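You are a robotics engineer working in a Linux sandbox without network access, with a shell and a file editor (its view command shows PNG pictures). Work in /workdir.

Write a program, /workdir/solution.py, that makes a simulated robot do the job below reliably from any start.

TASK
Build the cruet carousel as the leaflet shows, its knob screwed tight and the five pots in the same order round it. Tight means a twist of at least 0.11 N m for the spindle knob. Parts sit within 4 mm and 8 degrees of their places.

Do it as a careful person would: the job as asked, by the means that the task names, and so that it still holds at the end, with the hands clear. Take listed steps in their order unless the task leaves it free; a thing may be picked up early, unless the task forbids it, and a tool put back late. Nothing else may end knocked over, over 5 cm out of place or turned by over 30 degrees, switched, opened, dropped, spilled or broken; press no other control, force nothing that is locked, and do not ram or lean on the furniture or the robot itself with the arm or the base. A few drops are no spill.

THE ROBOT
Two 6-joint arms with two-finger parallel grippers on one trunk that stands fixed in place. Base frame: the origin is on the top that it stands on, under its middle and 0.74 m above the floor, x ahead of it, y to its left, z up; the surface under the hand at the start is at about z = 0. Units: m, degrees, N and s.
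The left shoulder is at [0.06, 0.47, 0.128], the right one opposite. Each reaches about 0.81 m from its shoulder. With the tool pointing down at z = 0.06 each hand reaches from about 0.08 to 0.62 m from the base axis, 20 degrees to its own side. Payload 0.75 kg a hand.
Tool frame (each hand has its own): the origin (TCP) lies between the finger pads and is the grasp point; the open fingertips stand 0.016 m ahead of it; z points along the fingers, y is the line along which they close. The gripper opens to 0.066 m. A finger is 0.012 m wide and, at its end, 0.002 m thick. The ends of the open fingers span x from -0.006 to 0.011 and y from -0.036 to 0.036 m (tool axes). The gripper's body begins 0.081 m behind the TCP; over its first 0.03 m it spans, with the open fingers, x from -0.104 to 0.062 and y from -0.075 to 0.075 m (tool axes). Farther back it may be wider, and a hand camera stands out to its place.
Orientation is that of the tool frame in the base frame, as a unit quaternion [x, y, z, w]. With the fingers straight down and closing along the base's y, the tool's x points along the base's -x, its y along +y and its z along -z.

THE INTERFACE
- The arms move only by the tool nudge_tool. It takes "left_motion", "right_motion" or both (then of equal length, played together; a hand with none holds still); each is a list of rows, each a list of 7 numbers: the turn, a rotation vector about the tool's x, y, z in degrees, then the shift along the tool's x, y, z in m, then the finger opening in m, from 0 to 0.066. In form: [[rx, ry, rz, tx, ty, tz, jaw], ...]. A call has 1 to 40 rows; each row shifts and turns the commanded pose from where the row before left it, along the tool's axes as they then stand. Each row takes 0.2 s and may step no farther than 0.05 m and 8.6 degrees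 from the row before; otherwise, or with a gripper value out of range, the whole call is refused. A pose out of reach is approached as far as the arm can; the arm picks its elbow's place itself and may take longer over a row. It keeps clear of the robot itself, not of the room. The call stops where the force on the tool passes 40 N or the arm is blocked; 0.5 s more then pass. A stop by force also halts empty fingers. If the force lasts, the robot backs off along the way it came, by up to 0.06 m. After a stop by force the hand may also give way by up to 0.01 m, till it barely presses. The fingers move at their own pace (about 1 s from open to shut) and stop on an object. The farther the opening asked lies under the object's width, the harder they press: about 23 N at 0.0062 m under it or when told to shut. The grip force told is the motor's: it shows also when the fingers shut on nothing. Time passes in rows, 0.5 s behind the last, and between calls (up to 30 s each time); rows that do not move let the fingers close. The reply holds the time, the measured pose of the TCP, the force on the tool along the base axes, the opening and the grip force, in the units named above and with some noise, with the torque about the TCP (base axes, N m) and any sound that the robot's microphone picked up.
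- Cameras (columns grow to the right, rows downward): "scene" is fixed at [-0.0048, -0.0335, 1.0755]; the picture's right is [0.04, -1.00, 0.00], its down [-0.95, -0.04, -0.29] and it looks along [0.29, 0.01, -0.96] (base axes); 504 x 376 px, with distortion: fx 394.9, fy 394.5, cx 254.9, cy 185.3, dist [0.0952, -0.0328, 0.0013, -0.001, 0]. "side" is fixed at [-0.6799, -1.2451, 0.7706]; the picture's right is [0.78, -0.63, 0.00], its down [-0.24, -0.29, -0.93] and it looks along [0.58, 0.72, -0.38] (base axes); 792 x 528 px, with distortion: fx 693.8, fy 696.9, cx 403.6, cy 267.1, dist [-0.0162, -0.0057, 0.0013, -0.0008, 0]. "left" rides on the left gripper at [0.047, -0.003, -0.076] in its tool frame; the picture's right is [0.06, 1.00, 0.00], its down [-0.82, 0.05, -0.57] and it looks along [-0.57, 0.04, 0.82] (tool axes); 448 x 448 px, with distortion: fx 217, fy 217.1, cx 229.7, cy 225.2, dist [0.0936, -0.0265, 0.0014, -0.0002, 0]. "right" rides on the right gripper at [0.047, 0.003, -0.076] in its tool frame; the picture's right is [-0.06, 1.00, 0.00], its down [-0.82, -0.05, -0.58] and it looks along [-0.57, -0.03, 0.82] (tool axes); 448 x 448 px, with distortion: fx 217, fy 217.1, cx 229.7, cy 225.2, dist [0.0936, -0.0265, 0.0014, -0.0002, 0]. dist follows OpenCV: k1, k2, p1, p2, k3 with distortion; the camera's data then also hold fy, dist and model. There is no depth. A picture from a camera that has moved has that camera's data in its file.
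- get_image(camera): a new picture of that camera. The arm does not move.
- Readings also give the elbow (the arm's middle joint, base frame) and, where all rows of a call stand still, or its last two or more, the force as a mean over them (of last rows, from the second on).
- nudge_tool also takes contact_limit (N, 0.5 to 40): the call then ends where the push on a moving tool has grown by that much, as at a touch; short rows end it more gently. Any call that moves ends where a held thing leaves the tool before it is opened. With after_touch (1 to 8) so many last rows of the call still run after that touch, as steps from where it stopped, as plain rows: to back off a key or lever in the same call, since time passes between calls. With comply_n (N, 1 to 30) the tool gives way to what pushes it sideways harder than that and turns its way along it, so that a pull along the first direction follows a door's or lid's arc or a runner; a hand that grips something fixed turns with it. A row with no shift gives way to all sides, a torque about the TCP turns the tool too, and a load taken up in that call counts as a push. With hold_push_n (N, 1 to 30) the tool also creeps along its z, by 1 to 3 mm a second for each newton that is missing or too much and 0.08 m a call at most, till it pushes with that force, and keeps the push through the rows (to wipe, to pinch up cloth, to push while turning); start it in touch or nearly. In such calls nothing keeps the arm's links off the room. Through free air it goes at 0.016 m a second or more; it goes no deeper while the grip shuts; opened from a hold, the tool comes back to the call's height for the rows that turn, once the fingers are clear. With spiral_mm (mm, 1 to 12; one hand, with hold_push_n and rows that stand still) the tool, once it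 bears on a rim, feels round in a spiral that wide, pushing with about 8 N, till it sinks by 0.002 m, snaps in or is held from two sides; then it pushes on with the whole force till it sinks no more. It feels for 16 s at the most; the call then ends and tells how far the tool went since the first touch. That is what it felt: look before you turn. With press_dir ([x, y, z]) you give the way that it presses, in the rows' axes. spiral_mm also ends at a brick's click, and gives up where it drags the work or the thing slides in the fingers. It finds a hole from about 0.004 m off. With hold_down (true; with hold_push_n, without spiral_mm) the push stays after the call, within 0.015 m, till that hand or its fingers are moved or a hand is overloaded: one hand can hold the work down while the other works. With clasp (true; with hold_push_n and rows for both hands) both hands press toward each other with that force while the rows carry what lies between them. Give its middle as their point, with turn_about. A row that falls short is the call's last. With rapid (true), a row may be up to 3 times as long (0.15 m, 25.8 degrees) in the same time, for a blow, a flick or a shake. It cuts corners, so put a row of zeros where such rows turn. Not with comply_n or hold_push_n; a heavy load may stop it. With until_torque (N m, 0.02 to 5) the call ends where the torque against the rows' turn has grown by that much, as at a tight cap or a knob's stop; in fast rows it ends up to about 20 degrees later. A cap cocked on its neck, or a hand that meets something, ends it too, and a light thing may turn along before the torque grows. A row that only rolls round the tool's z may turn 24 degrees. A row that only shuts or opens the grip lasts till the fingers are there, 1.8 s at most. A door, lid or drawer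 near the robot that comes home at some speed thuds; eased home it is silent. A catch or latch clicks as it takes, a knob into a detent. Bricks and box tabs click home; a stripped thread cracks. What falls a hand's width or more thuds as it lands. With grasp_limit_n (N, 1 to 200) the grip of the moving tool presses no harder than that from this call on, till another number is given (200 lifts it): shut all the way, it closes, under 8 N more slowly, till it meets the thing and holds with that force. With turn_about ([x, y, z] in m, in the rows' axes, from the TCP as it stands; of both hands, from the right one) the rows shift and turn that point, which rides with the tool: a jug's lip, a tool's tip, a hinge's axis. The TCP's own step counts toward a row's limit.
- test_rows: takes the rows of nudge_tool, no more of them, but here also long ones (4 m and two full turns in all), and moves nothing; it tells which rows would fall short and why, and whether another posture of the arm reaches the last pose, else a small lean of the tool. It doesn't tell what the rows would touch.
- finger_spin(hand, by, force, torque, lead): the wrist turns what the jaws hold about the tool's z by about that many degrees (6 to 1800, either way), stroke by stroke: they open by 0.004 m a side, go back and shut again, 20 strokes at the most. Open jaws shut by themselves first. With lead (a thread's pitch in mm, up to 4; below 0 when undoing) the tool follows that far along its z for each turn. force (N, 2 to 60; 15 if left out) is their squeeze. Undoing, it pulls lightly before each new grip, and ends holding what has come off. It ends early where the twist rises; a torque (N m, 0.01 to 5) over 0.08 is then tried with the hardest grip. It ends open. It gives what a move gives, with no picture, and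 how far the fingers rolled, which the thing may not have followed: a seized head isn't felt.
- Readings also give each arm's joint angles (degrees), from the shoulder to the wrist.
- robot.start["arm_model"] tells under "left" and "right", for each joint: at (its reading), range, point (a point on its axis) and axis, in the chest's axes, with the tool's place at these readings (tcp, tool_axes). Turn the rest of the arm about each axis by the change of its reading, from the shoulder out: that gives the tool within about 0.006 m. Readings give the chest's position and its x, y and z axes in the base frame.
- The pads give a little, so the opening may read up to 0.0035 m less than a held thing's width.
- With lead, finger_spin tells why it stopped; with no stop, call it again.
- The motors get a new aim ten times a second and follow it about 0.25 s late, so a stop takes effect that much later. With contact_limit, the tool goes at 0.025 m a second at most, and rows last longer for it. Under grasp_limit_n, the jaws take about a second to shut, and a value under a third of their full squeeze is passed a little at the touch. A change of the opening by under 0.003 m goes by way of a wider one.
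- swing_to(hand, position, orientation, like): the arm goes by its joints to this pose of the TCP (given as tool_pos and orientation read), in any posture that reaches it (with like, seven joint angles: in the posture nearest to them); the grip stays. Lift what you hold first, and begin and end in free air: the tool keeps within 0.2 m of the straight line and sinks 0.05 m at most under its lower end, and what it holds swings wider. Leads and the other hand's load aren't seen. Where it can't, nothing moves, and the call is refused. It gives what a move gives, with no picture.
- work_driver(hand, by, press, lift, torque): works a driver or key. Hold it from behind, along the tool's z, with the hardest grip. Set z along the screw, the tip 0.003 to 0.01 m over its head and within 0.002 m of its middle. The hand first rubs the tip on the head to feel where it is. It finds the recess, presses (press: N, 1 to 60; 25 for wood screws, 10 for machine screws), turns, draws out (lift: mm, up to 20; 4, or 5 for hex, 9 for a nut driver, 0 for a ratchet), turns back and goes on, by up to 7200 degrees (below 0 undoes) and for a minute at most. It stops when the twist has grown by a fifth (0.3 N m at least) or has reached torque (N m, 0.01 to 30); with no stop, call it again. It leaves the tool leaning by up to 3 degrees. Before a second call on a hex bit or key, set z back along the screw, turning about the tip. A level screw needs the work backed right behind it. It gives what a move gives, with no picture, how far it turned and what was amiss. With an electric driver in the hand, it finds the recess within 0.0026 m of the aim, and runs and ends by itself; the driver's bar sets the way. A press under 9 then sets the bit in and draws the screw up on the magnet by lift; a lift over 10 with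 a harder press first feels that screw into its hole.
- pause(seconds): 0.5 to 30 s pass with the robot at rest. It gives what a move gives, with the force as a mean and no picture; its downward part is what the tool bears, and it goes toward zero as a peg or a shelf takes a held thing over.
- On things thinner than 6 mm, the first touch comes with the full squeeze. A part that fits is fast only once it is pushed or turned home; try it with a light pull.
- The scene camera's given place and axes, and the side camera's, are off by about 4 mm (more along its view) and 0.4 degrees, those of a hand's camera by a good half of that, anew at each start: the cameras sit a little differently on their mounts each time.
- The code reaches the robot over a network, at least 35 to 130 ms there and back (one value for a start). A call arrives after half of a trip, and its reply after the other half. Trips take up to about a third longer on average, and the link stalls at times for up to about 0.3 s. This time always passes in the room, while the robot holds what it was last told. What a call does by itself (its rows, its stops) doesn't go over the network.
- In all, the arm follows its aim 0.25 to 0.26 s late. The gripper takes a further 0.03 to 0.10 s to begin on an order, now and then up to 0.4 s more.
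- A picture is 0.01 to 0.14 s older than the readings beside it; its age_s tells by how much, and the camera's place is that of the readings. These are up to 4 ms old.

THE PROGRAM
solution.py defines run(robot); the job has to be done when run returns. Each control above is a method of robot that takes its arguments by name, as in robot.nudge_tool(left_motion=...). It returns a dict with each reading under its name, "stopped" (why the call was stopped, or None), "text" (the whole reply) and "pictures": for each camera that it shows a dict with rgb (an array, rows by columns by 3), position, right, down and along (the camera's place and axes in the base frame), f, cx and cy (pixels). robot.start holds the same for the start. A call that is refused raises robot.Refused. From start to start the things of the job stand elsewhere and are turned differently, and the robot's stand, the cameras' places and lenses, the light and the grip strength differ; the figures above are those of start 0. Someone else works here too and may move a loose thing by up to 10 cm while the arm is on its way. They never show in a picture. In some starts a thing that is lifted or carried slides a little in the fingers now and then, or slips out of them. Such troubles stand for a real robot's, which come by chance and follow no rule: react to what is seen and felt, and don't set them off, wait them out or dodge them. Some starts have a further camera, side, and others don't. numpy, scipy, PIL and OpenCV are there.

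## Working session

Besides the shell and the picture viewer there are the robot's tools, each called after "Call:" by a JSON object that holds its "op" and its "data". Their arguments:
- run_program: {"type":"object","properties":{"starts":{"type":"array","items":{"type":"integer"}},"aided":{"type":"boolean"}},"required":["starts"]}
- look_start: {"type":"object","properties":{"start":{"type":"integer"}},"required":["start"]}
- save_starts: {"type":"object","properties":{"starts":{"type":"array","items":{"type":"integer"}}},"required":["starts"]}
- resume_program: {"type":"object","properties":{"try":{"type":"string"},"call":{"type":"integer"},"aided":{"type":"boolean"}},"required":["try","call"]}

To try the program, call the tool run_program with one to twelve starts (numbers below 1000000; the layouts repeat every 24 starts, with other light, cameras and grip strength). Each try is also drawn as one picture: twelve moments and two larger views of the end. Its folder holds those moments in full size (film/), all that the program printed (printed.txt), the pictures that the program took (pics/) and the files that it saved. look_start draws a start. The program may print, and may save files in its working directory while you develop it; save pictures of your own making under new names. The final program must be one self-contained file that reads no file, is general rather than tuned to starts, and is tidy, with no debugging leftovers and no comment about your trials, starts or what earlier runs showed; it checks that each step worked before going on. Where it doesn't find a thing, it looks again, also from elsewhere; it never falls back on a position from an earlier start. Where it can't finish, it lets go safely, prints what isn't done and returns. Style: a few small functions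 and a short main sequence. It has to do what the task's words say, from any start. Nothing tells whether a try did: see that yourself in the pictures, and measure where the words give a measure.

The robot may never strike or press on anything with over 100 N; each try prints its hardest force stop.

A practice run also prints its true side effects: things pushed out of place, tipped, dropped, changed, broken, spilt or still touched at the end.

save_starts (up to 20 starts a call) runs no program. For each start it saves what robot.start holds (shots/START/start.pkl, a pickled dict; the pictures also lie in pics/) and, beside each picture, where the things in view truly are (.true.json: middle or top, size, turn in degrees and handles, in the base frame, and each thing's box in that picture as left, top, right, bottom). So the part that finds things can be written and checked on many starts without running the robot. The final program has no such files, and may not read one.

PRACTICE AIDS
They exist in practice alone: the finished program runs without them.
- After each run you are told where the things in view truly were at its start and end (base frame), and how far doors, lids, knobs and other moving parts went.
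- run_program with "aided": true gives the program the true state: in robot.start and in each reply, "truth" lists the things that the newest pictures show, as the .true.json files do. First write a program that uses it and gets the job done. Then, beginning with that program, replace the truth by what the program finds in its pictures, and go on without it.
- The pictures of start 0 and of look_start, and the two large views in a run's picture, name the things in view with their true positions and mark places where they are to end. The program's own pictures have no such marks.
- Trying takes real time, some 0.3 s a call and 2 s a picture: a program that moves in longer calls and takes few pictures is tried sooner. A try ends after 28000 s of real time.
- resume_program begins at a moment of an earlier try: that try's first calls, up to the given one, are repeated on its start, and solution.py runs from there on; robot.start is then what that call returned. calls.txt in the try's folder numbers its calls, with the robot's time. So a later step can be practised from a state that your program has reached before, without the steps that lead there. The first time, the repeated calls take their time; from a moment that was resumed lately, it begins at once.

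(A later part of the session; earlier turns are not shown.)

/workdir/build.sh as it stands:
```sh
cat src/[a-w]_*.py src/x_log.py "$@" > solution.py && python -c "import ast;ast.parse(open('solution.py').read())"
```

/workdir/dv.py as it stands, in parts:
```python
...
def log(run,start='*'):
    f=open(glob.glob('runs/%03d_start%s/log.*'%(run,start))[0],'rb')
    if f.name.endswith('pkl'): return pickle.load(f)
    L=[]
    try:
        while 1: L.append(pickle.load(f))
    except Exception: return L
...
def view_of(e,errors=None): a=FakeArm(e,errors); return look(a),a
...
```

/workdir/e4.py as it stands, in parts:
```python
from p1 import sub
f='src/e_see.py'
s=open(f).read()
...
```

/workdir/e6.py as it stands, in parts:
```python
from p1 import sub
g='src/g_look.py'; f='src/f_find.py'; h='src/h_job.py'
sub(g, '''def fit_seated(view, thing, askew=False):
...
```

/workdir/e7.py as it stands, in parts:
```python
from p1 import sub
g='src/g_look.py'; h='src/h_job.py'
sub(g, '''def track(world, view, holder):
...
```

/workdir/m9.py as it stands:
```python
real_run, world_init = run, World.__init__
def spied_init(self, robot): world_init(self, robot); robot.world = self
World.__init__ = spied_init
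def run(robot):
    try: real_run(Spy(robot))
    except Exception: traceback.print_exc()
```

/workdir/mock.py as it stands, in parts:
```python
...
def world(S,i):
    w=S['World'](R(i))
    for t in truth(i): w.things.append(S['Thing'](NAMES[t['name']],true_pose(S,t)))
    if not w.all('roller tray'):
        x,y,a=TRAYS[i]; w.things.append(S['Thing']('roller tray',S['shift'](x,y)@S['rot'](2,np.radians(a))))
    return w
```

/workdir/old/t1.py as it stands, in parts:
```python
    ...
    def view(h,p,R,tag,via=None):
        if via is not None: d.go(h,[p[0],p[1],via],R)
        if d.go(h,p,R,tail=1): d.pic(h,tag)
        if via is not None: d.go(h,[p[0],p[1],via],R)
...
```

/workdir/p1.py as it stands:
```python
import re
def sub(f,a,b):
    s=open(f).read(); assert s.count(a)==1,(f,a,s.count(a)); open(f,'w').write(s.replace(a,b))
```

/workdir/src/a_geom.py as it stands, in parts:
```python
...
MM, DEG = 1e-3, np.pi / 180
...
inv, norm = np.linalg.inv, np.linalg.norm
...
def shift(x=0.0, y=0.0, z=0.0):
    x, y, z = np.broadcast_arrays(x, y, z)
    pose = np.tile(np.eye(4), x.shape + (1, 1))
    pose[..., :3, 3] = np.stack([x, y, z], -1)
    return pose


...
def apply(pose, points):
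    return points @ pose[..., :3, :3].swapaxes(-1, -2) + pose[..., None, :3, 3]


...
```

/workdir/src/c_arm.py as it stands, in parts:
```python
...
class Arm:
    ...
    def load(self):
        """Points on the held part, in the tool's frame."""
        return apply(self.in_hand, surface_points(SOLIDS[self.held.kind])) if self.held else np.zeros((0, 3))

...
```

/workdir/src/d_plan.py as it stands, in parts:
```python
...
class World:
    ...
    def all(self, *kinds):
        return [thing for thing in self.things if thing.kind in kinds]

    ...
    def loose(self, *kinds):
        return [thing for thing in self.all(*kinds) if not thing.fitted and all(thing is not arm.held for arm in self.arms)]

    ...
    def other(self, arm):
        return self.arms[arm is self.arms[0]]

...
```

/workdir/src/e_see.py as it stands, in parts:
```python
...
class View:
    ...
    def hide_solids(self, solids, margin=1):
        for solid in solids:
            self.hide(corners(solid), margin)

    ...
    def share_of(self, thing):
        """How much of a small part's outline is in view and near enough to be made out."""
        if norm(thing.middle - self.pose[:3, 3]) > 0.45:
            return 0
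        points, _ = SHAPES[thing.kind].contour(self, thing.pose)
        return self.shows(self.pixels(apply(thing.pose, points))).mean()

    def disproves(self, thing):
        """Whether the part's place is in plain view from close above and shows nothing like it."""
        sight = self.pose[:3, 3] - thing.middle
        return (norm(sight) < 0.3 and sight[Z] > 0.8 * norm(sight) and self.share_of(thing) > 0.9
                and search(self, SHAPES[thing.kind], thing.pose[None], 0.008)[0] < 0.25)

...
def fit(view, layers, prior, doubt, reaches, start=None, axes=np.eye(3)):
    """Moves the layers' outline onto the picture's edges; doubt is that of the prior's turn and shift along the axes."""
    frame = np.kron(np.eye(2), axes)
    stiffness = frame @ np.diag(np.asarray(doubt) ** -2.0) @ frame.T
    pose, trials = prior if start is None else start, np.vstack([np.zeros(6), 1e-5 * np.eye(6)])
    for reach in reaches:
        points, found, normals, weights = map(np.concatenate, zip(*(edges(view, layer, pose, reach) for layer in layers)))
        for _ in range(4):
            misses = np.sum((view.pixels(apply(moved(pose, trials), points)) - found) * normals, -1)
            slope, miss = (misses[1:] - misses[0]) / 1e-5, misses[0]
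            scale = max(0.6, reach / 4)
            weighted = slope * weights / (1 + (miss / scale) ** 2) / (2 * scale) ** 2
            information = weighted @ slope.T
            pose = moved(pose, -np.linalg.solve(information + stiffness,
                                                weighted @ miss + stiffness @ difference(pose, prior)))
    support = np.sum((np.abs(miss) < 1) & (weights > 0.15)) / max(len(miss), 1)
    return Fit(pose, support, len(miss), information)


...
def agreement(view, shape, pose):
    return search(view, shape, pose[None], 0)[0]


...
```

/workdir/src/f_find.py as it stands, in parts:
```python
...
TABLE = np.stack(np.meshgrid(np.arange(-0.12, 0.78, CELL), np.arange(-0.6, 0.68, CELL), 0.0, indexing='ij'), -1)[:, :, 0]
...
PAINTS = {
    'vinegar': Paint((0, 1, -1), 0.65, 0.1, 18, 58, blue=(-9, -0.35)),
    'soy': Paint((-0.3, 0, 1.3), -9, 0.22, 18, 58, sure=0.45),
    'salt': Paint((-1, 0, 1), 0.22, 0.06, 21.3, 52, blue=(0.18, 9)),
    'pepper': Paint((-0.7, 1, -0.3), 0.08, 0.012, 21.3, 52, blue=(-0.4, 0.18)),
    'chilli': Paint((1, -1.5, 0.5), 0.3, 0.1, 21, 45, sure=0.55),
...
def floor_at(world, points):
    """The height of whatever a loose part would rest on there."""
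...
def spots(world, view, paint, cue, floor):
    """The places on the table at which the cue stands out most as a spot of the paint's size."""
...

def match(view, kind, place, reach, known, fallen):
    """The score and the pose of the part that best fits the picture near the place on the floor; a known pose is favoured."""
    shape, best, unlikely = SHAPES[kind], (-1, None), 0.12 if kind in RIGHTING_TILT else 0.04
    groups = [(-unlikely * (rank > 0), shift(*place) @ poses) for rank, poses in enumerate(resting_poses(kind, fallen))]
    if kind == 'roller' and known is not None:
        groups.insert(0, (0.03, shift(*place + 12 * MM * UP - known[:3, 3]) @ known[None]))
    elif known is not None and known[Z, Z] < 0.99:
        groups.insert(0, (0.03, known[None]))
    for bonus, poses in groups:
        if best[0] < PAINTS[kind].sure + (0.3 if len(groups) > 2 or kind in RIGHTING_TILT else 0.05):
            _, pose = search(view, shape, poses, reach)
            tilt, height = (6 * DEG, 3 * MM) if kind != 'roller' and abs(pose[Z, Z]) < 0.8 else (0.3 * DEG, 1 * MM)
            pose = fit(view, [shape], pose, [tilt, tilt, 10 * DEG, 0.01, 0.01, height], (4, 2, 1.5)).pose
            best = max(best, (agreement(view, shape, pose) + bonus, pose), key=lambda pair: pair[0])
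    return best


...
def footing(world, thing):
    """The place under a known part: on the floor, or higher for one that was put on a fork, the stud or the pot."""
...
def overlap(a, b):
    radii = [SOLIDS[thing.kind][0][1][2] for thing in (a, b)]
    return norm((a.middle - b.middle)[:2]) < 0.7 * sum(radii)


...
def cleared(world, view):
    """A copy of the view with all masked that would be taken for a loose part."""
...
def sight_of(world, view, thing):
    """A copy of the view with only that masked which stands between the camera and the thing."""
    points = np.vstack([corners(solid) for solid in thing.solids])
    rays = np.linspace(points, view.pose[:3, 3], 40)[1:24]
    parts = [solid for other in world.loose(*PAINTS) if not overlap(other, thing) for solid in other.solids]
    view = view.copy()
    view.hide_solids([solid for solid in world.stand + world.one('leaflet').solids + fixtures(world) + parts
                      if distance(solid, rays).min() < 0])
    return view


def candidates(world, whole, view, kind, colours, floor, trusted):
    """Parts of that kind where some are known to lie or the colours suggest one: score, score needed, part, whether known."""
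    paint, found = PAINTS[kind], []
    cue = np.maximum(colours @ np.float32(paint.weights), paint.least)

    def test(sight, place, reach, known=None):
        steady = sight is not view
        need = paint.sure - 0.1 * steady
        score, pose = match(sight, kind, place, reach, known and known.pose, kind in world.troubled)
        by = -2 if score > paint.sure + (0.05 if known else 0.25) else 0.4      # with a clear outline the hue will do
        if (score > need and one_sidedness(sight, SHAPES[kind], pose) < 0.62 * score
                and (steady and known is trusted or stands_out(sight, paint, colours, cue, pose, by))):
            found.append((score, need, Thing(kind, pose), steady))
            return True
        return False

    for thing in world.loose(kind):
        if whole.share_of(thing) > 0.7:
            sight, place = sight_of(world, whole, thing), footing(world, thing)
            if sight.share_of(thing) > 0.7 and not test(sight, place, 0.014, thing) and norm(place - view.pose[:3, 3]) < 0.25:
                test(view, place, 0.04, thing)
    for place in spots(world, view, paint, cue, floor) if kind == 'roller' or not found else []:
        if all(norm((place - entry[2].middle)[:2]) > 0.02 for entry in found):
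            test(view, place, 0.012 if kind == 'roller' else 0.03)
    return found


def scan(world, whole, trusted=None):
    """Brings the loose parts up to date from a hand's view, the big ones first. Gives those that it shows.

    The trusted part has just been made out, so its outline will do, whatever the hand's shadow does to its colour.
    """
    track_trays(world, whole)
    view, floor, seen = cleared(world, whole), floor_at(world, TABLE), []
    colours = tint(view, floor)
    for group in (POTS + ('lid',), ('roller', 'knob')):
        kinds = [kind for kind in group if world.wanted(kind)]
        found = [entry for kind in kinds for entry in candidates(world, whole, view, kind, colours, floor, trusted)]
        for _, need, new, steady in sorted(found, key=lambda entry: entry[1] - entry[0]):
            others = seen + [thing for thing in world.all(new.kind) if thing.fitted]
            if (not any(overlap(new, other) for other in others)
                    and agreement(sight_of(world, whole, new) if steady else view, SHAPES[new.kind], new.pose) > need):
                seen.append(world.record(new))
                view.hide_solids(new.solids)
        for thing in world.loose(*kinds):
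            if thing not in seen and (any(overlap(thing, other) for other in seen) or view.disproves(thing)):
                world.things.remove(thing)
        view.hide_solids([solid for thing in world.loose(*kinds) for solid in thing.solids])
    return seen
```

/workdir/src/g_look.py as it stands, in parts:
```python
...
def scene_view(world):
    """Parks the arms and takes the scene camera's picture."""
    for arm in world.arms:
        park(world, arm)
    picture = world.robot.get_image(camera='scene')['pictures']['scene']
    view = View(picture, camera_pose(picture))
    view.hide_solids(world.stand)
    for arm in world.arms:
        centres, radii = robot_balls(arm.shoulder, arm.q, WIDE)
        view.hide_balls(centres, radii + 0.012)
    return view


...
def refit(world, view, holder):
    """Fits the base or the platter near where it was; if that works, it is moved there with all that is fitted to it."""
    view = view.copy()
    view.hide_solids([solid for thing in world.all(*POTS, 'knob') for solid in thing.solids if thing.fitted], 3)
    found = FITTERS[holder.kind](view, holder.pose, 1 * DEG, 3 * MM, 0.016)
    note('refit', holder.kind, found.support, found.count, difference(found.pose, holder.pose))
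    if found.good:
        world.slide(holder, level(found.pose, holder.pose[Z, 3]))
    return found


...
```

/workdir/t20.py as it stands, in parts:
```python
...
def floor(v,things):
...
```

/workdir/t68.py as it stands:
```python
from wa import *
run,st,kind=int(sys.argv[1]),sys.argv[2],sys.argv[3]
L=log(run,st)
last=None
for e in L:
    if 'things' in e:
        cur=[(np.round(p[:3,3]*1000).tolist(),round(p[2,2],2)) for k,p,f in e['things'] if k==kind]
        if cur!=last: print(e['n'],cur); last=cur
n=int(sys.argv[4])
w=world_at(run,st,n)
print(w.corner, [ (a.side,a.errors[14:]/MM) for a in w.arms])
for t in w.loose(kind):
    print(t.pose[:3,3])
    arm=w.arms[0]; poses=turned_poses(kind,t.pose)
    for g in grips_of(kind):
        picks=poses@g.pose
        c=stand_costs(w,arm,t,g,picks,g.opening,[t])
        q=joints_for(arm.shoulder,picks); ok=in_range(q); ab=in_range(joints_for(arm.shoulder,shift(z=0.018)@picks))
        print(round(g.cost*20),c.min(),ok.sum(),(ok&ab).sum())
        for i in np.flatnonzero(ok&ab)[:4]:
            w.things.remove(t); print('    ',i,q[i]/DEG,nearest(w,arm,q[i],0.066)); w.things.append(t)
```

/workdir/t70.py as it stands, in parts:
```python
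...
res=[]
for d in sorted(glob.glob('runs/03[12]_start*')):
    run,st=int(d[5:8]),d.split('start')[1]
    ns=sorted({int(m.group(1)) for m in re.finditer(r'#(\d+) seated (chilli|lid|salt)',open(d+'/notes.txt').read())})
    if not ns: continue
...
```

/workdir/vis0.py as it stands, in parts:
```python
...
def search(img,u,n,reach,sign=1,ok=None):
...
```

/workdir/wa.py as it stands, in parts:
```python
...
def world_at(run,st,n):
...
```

```bash
cd /workdir; python t68.py 32 190 pepper 365 | cut -c1-200; python t39.py pepper:32:190:365,367,385
```

```text
1 []
42 [([372.0, 365.0, 25.0], np.float64(-0.01))]
324 [([373.0, 367.0, 24.0], np.float64(-0.0))]
326 [([374.0, 363.0, 27.0], np.float64(-0.02))]
347 [([373.0, 366.0, 24.0], np.float64(0.01))]
349 [([374.0, 368.0, 23.0], np.float64(0.0))]
366 [([372.0, 366.0, 23.0], np.float64(0.02))]
368 [([372.0, 365.0, 22.0], np.float64(0.03))]
384 [([372.0, 365.0, 22.0], np.float64(0.06))]
386 [([372.0, 365.0, 24.0], np.float64(0.05))]
388 [([372.0, 366.0, 26.0], np.float64(0.03))]
397 [([69.0, 98.0, -0.0], np.float64(1.0))]
401 [([74.0, 100.0, -0.0], np.float64(1.0))]
403 [([72.0, 100.0, 0.0], np.float64(1.0))]
405 [([72.0, 101.0, -0.0], np.float64(1.0))]
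416 [([355.0, 5.0, 48.0], np.float64(1.0))]
418 [([353.0, 7.0, 50.0], np.float64(1.0))]
420 [([354.0, 5.0, 50.0], np.float64(1.0))]
430 [([355.0, 7.0, 50.0], np.float64(1.0))]
439 [([354.0, 6.0, 50.0], np.float64(1.0))]
455 [([355.0, 7.0, 50.0], np.float64(1.0))]
461 [([354.0, 7.0, 50.0], np.float64(1.0))]
481 [([354.0, 5.0, 50.0], np.float64(1.0))]
[0.73 0.56] [('left', array([-6.91, -1.38,  0.05])), ('right', array([7.65, 1.39, 0.53]))]
[0.37 0.37 0.02]
0 inf 0 0
10 inf 0 0
10 inf 0 0
20 inf 0 0
20 inf 0 0
30 inf 0 0
30 inf 0 0
40 inf 6 5
     0 [-20.42  47.86  68.59   4.24 113.2    5.5 ] ([(np.float64(-32.0), 'chilli', 90), (np.float64(-1.0), 'table', 90), (np.float64(2.0), 'roller tray', 11)], -1)
     1 [-23.98  47.86  69.48  11.69 112.76  -5.49] ([(np.float64(-31.5), 'chilli', 90), (np.float64(-4.2), 'table', 89), (np.float64(0.6), 'roller tray', 38)], -4)
     2 [-27.32  49.14  69.62  19.02 114.   -16.43] ([(np.float64(-30.1), 'chilli', 90), (np.float64(-7.4), 'table', 89), (np.float64(-7.0), 'roller tray', 38)], -7)
     3 [-30.19  51.61  69.02  26.07 116.8  -27.05] ([(np.float64(-27.9), 'chilli', 90), (np.float64(-14.7), 'roller tray', 56), (np.float64(-10.2), 'table', 89)], -10)
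40 inf 4 3
     11 [ -16.71   47.98   68.39   -2.98  115.08 -163.57] ([(np.float64(-5.3), 'roller tray', 49), (np.float64(-4.3), 'roller tray', 40), (np.float64(0.3), 'table', 40)], 0)
     14 [-27.58  48.    71.06  18.76 113.8  163.23] ([(np.float64(-11.0), 'roller tray', 13), (np.float64(-6.4), 'table', 13), (np.float64(14.7), 'roller tray', 84)], -6)
     15 [-30.57  50.56  70.45  25.64 116.61 152.44] ([(np.float64(-14.8), 'roller tray', 19), (np.float64(-11.6), 'table', 13), (np.float64(11.8), 'roller tray', 84)], -12)
50 inf 9 9
     0 [-20.14  40.77  76.99   3.42 101.93   5.37] ([(np.float64(-21.1), 'chilli', 90), (np.float64(0.4), 'roller tray', 11), (np.float64(7.2), 'roller tray', 11)], 12)
     1 [-24.61  40.81  77.97  12.19 101.52  -6.06] ([(np.float64(-18.6), 'chilli', 90), (np.float64(-0.9), 'roller tray', 38), (np.float64(3.7), 'table', 38)], 4)
     2 [-28.81  42.43  78.13  20.74 103.18 -17.38] ([(np.float64(-14.7), 'chilli', 90), (np.float64(-8.3), 'roller tray', 38), (np.float64(-3.7), 'table', 38)], -4)
     3 [-32.4   45.49  77.46  28.8  106.74 -28.15] ([(np.float64(-14.0), 'roller tray', 38), (np.float64(-9.4), 'table', 38), (np.float64(-9.0), 'chilli', 90)], -9)
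50 inf 7 7
     9 [  -8.     48.49   71.16  -20.7   114.12 -143.63] ([(np.float64(-15.0), 'roller tray', 46), (np.float64(-12.4), 'table', 40), (np.float64(-11.3), 'roller tray', 61)], -12)
     10 [ -11.41   44.2    74.19  -13.13  108.42 -152.96] ([(np.float64(-12.0), 'roller tray', 40), (np.float64(-7.4), 'table', 40), (np.float64(-6.4), 'roller tray', 52)], -7)
     11 [ -15.53   41.14   76.66   -5.05  104.14 -163.36] ([(np.float64(-5.1), 'roller tray', 40), (np.float64(-5.0), 'roller tray', 45), (np.float64(-0.5), 'table', 40)], 0)
     14 [-29.06  41.31  79.59  20.54 102.94 162.29] ([(np.float64(-11.7), 'roller tray', 13), (np.float64(-7.1), 'table', 13), (np.float64(15.4), 'roller tray', 40)], -7)
90 inf 14 14
     0 [-18.13  15.11 111.02  -0.53  53.75   8.05] ([(np.float64(-2.7), 'roller tray', 12), (np.float64(4.3), 'roller tray', 13), (np.float64(8.9), 'table', 13)], 9)
     1 [-26.08  15.33 112.22  18.21  53.74 -11.23] ([(np.float64(-3.7), 'roller tray', 40), (np.float64(0.8), 'table', 40), (np.float64(6.7), 'roller tray', 11)], 1)
     2 [-33.5   18.23 112.42  34.95  58.75 -28.69] ([(np.float64(-10.9), 'roller tray', 40), (np.float64(-6.3), 'table', 40), (np.float64(16.2), 'roller tray', 12)], -6)
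     3 [-39.69  23.46 111.6   47.72  67.23 -42.14] ([(np.float64(-14.4), 'roller tray', 43), (np.float64(-11.5), 'table', 40), (np.float64(25.4), 'roller tray', 13)], -11)
90 inf 12 12
     6 [   8.37   51.88   92.67  -61.23  109.4  -120.38] ([(np.float64(-54.5), 'table', 65), (np.float64(-10.7), 'roller tray', 40), (np.float64(-6.0), 'left', 93)], -55)
     7 [   7.68   43.63   96.36  -54.72   98.65 -122.66] ([(np.float64(-30.3), 'table', 65), (np.float64(-15.1), 'roller tray', 55), (np.float64(-0.3), 'roller tray', 58)], -30)
     8 [   5.5    35.47  100.21  -48.06   87.82 -126.49] ([(np.float64(-16.5), 'roller tray', 49), (np.float64(-14.5), 'table', 38), (np.float64(-6.8), 'roller tray', 55)], -15)
     9 [   1.78   27.88  103.98  -40.42   77.06 -132.44] ([(np.float64(-14.3), 'roller tray', 43), (np.float64(-11.7), 'table', 38), (np.float64(-8.0), 'roller tray', 52)], -12)
365 known [397.84 356.49  23.1 ] share 1.00 score 0.52 True True tilt 89
365 known [397.84 356.49  23.1 ] share 1.00 score 0.52 True True tilt 89
365 spot [396.   351.     4.59] 0.27 1s 0.06 False tilt 0
367 known [396.34 354.87  23.17] share 1.00 score 0.51 True True tilt 88
367 known [396.34 354.87  23.17] share 1.00 score 0.51 True True tilt 88
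367 spot [396.   351.     4.59] 0.28 1s 0.07 False tilt 0
385 known [396.3  354.19  23.78] share 1.00 score 0.50 True True tilt 87
385 known [396.3  354.19  23.78] share 1.00 score 0.50 True True tilt 87
385 spot [393.   351.     4.57] 0.42 1s 0.09 False tilt 0
```

View /workdir/v/c.png

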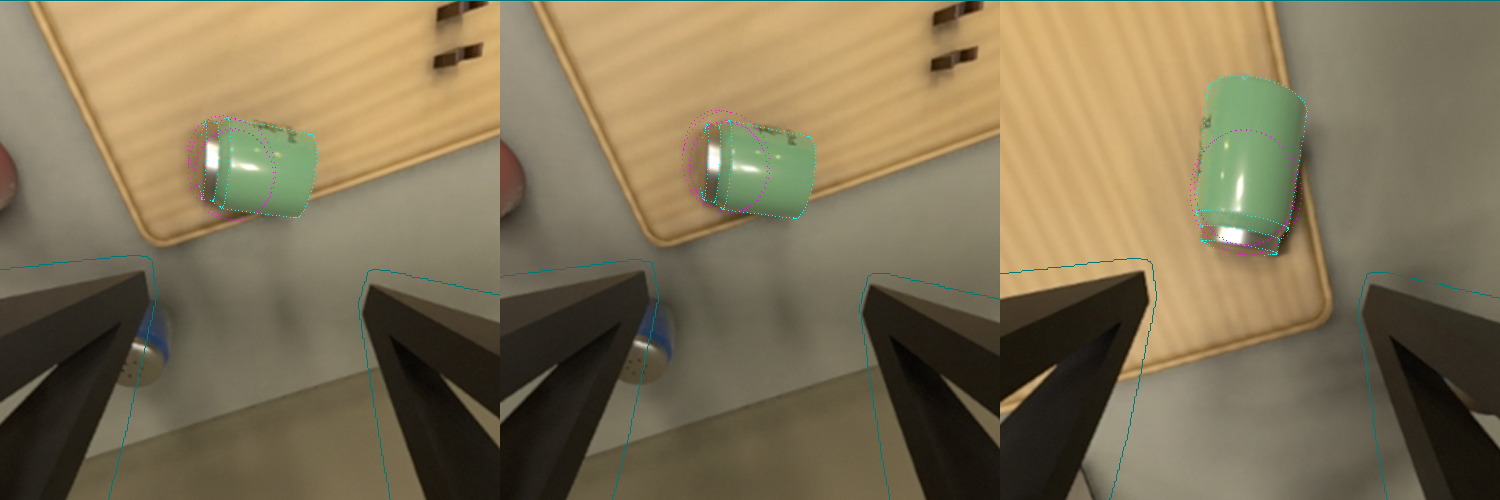

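```bash
cd /workdir; rm -rf old/src_1300; cp -r src old/src_1300; cat > e8.py <<'EOF'
from p1 import sub
g='src/g_look.py'; f='src/f_find.py'; h='src/h_job.py'; e='src/e_see.py'
sub(g, "for solid in thing.solids if thing.fitted], 3)", "for solid in thing.solids if thing.fitted])")
sub(e, '''    support = np.sum((np.abs(miss) < 1) & (weights > 0.15)) / max(len(miss), 1)
''', '''    near = np.maximum(1, 0.6 * MM * view.picture['f'] / norm(apply(pose, points) - view.pose[:3, 3], axis=1))
    support = np.sum((np.abs(miss) < near) & (weights > 0.15)) / max(len(miss), 1)
''')
sub(f, '''def match(view, kind, place, reach, known, fallen):''', '''def above_floor(view, shape, pose, floor):
    """The pose, brought up along the line of sight if the part would be sunk in the floor."""
    (r, z), sight = shape.profile.T, (view.pose - pose)[:3, 3]
    sunk = floor - pose[Z, 3] - np.min(z * pose[Z, Z] - r * norm(pose[:2, Z]))
    return shift(*sight * max(sunk - 1 * MM, 0) / sight[Z]) @ pose


def match(view, kind, place, reach, known, fallen):''')
sub(f, '''            tilt, height = (6 * DEG, 3 * MM) if kind != 'roller' and abs(pose[Z, Z]) < 0.8 else (0.3 * DEG, 1 * MM)
            pose = fit(view, [shape], pose, [tilt, tilt, 10 * DEG, 0.01, 0.01, height], (4, 2, 1.5)).pose
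            best = max(best, (agreement(view, shape, pose) + bonus, pose), key=lambda pair: pair[0])
''', '''            lying = kind != 'roller' and abs(pose[Z, Z]) < 0.8
            tilt, height = (6 * DEG, 3 * MM) if lying else (0.3 * DEG, 1 * MM)
            pose = fit(view, [shape], pose, [tilt, tilt, 10 * DEG, 0.01, 0.01, height], (4, 2, 1.5)).pose
            score = agreement(view, shape, pose) + bonus
            if score > best[0]:
                best = score, above_floor(view, shape, pose, place[Z]) if lying else pose
''')
sub(f, '''    parts = [solid for other in world.loose(*PAINTS) if not overlap(other, thing) for solid in other.solids]
''', '''    others = world.loose(*PAINTS.keys() - {thing.kind} | {'roller'})
    parts = [solid for other in others if not overlap(other, thing) for solid in other.solids]
''')
sub(f, '''    paint, found = PAINTS[kind], []
    cue = np.maximum(colours @ np.float32(paint.weights), paint.least)

    def test(sight, place, reach, known=None):
''', '''    paint, found, single = PAINTS[kind], [], kind != 'roller'
    cue, plain = np.maximum(colours @ np.float32(paint.weights), paint.least), (paint.sure + 0.1) * single

    def test(sight, place, reach, known=None):
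''')
sub(f, '''            return True
        return False

    for thing in world.loose(kind):
        if whole.share_of(thing) > 0.7:
            sight, place = sight_of(world, whole, thing), footing(world, thing)
            if sight.share_of(thing) > 0.7 and not test(sight, place, 0.014, thing) and norm(place - view.pose[:3, 3]) < 0.25:
                test(view, place, 0.04, thing)
    for place in spots(world, view, paint, cue, floor) if kind == 'roller' or not found else []:
        if all(norm((place - entry[2].middle)[:2]) > 0.02 for entry in found):
            test(view, place, 0.012 if kind == 'roller' else 0.03)
    return found
''', '''            return score > plain
        return False

    for thing in world.loose(kind):
        if whole.share_of(thing) > 0.7:
            sight, place = sight_of(world, whole, thing), footing(world, thing)
            settled = test(sight, place, 0.014, thing) if sight.share_of(thing) > 0.7 else not single
            if not settled and norm(place - view.pose[:3, 3]) < 0.25:
                test(view, place, 0.04, thing)
    for place in [] if single and any(entry[0] > plain for entry in found) else spots(world, view, paint, cue, floor):
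        if all(entry[0] < plain or norm((place - entry[2].middle)[:2]) > 0.02 for entry in found):
            test(view, place, 0.03 if single else 0.012)
    return [entry for entry in found if not single or entry[0] > max(rival[0] for rival in found) - 0.2]
''')
sub(f, '''        for _, need, new, steady in sorted(found, key=lambda entry: entry[1] - entry[0]):
''', '''        for score, need, new, steady in sorted(found, key=lambda entry: entry[1] - entry[0]):
''')
sub(f, '''                view.hide_solids(new.solids)
        for thing in world.loose(*kinds):
            if thing not in seen and (any(overlap(thing, other) for other in seen) or view.disproves(thing)):
                world.things.remove(thing)
''', '''                view.hide_solids(new.solids)
                certain += [new.kind] * int(new.kind != 'roller' and score > PAINTS[new.kind].sure + 0.2)
        for thing in [thing for thing in world.loose(*kinds) if thing not in seen]:
            if thing.kind in certain or any(overlap(thing, other) for other in seen) or view.disproves(thing):
                world.things.remove(thing)
''')
sub(f, '''    view, floor, seen = cleared(world, whole), floor_at(world, TABLE), []
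''', '''    view, floor, seen, certain = cleared(world, whole), floor_at(world, TABLE), [], []
''')
EOF
python e8.py; python undefined.py; cat mock.py | head -30
```

```text
unused ['LOG', '_', 'fork', 'probe', 'restored', 'true_pose']
"""offline helpers: a World from the saved truth"""
import numpy as np, pickle, glob, json
from util import start, truth, top
NAMES={'cruet stand base':'base','roller':'roller','cruet platter':'platter','soy cruet':'soy','vinegar cruet':'vinegar','salt shaker':'salt','pepper shaker':'pepper','chilli pot':'chilli','chilli pot lid':'lid','spindle knob':'knob','cruet carousel leaflet':'leaflet','roller tray':'roller tray','platter tray':'platter tray'}
def load(*files):
    g={}; exec(compile(''.join(open(f).read() for f in (files or sorted(glob.glob('src/[a-w]_*.py')))),'src','exec'),g); return g
def true_pose(S,t):
    shift,rot=S['shift'],S['rot']; k=NAMES[t['name']]; c=t['centre']; yaw=np.radians(t['yaw']); h=t['size'][2]
    if k=='roller': return shift(*c)@rot(2,yaw)@rot(1,np.pi/2)
    if k=='leaflet': return shift(c[0],c[1],0)@rot(2,yaw+np.pi/2)@shift(-0.0965,0,0)
    if 'tray' in k or k=='platter': yaw+=np.pi/2
    if t['tilt']>60: return shift(*c)@rot(2,yaw)@rot(0,np.pi/2)@shift(z=-h/2)
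    T=shift(*c)@rot(2,yaw)@shift(z=-h/2)
    if k in('soy','vinegar'): T=T@shift(x=-0.001)
    return T
class R:
    def __init__(s,i): s.start=start(i)
TRAYS={0:(0.321,0.245,0),3:(0.371,0.345,0),4:(0.321,0.345,0),9:(0.321,0.295,0),11:(0.321,0.295,0),13:(0.321,0.295,0),14:(0.335,0.285,-9),15:(0.321,0.295,0),16:(0.321,0.295,0),18:(0.321,0.295,0),20:(0.321,0.295,0),21:(0.371,0.345,0),22:(0.321,0.245,0)}
def world(S,i):
    w=S['World'](R(i))
    for t in truth(i): w.things.append(S['Thing'](NAMES[t['name']],true_pose(S,t)))
    if not w.all('roller tray'):
        x,y,a=TRAYS[i]; w.things.append(S['Thing']('roller tray',S['shift'](x,y)@S['rot'](2,np.radians(a))))
    return w
```

```bash
cd /workdir; cat > t71.py <<'EOF'
from wa import *
import wa,re,copy as cp
O=mock.load(*sorted(glob.glob('old/src_1300/[a-w]_*.py'))); O['note']=lambda *a:None
part=int(sys.argv[1]); T=[0,0]
for d in sorted(glob.glob('runs/03[12]_start*'))[::-1][part::2]:
    run,st=int(d[5:8]),d.split('start')[1]
    L=log(run,st); wa.log=lambda *a:L; N=0
    first=int(re.search(r'#(\d+) sweep',open(d+'/notes.txt').read()).group(1))
    notes=open(d+'/notes.txt').read()
    ns={int(m) for m in re.findall(r'#(\d+) (?:sweep|choice|pick change|TROUBLE)',notes)}
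    for e in L:
        if e['name']!='get_image' or e['kw']['camera']=='scene' or e['n'] not in ns or e['arms'][e['kw']['camera']]['held']: continue
        out=[]; N+=1
        for k,M in enumerate((O,S)):
            w=world_at(run,st,e['n']); view,a=view_of(e); t=time.process_time()
            try: seen=M['scan'](w,view)
            except Exception as x: print('EXC',k,st,e['n'],repr(x)); seen=[]
            T[k]+=time.process_time()-t
            out.append([(t.kind,t.middle/MM,t in seen,t.pose[2,2]) for t in w.loose(*PAINTS)])
        for sign,A,B in (('-',)+tuple(out),('+',)+tuple(out[::-1])):
            for k,m,s,z in A:
                if not any(k==k2 and norm(m-m2)<3 and s==s2 for k2,m2,s2,_ in B): print(st,e['n'],sign,k,m.round(),s,'%.2f'%z,flush=True)
    print('done',st,N,T,flush=True); wa.log=log
EOF
(timeout 560 python t71.py 0 > a.log 2>&1 &) ; timeout 560 python t71.py 1 > b.log 2>&1; sleep 5; cat a.log b.log
```

```text
done 191 52 [82.77326010600001, 83.87207119500005]
175 116 - chilli [417. 254.  25.] True 0.00
175 116 + chilli [413. 254.  27.] True 0.00
done 175 42 [158.89269576300012, 160.0454329060001]
173 59 - lid [370. 281.  11.] False 1.00
173 63 - lid [370. 281.  11.] False 1.00
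173 197 - lid [370. 281.  11.] False 1.00
173 402 - lid [370. 281.  11.] False 1.00
173 404 - lid [370. 281.  11.] False 1.00
done 173 62 [255.53342928600028, 256.6321621800001]
190 323 - pepper [397. 356.  24.] True -0.00
190 323 + pepper [397. 354.  27.] True -0.00
190 348 - pepper [398. 356.  23.] True 0.00
190 348 + pepper [397. 355.  24.] False 0.01
190 365 - pepper [396. 355.  23.] True 0.02
190 365 + pepper [397. 354.  27.] True 0.02
done 190 59 [85.11458586599989, 89.87878860599999]
174 270 - soy [712. 243.  23.] False 0.03
174 295 - soy [672. 258.  30.] False 1.00
174 295 - soy [712. 243.  23.] False 0.03
174 295 + soy [667. 262.  30.] True 1.00
174 297 - soy [692. 262.  24.] True -0.15
174 297 + soy [667. 263.  30.] True 1.00
174 299 - soy [702. 251.  18.] True -0.25
174 299 + soy [666. 262.  30.] True 1.00
174 301 - soy [701. 252.  18.] True -0.30
174 301 + soy [667. 261.  30.] True 1.00
174 303 - soy [701. 252.  19.] True -0.30
174 303 + soy [666. 262.  31.] True 1.00
174 305 - soy [701. 254.  19.] True -0.31
174 305 + soy [666. 262.  31.] True 1.00
done 174 32 [146.9407543919998, 153.74386073700003]
done 172 35 [209.7618724419999, 218.9278793480002]
```

```bash
cd /workdir; pkill -f t71.py; sh build.sh m9.py; df -h /workdir | tail -1
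```

```text
/dev/vda        252G  4.2G   77G   6% /
```

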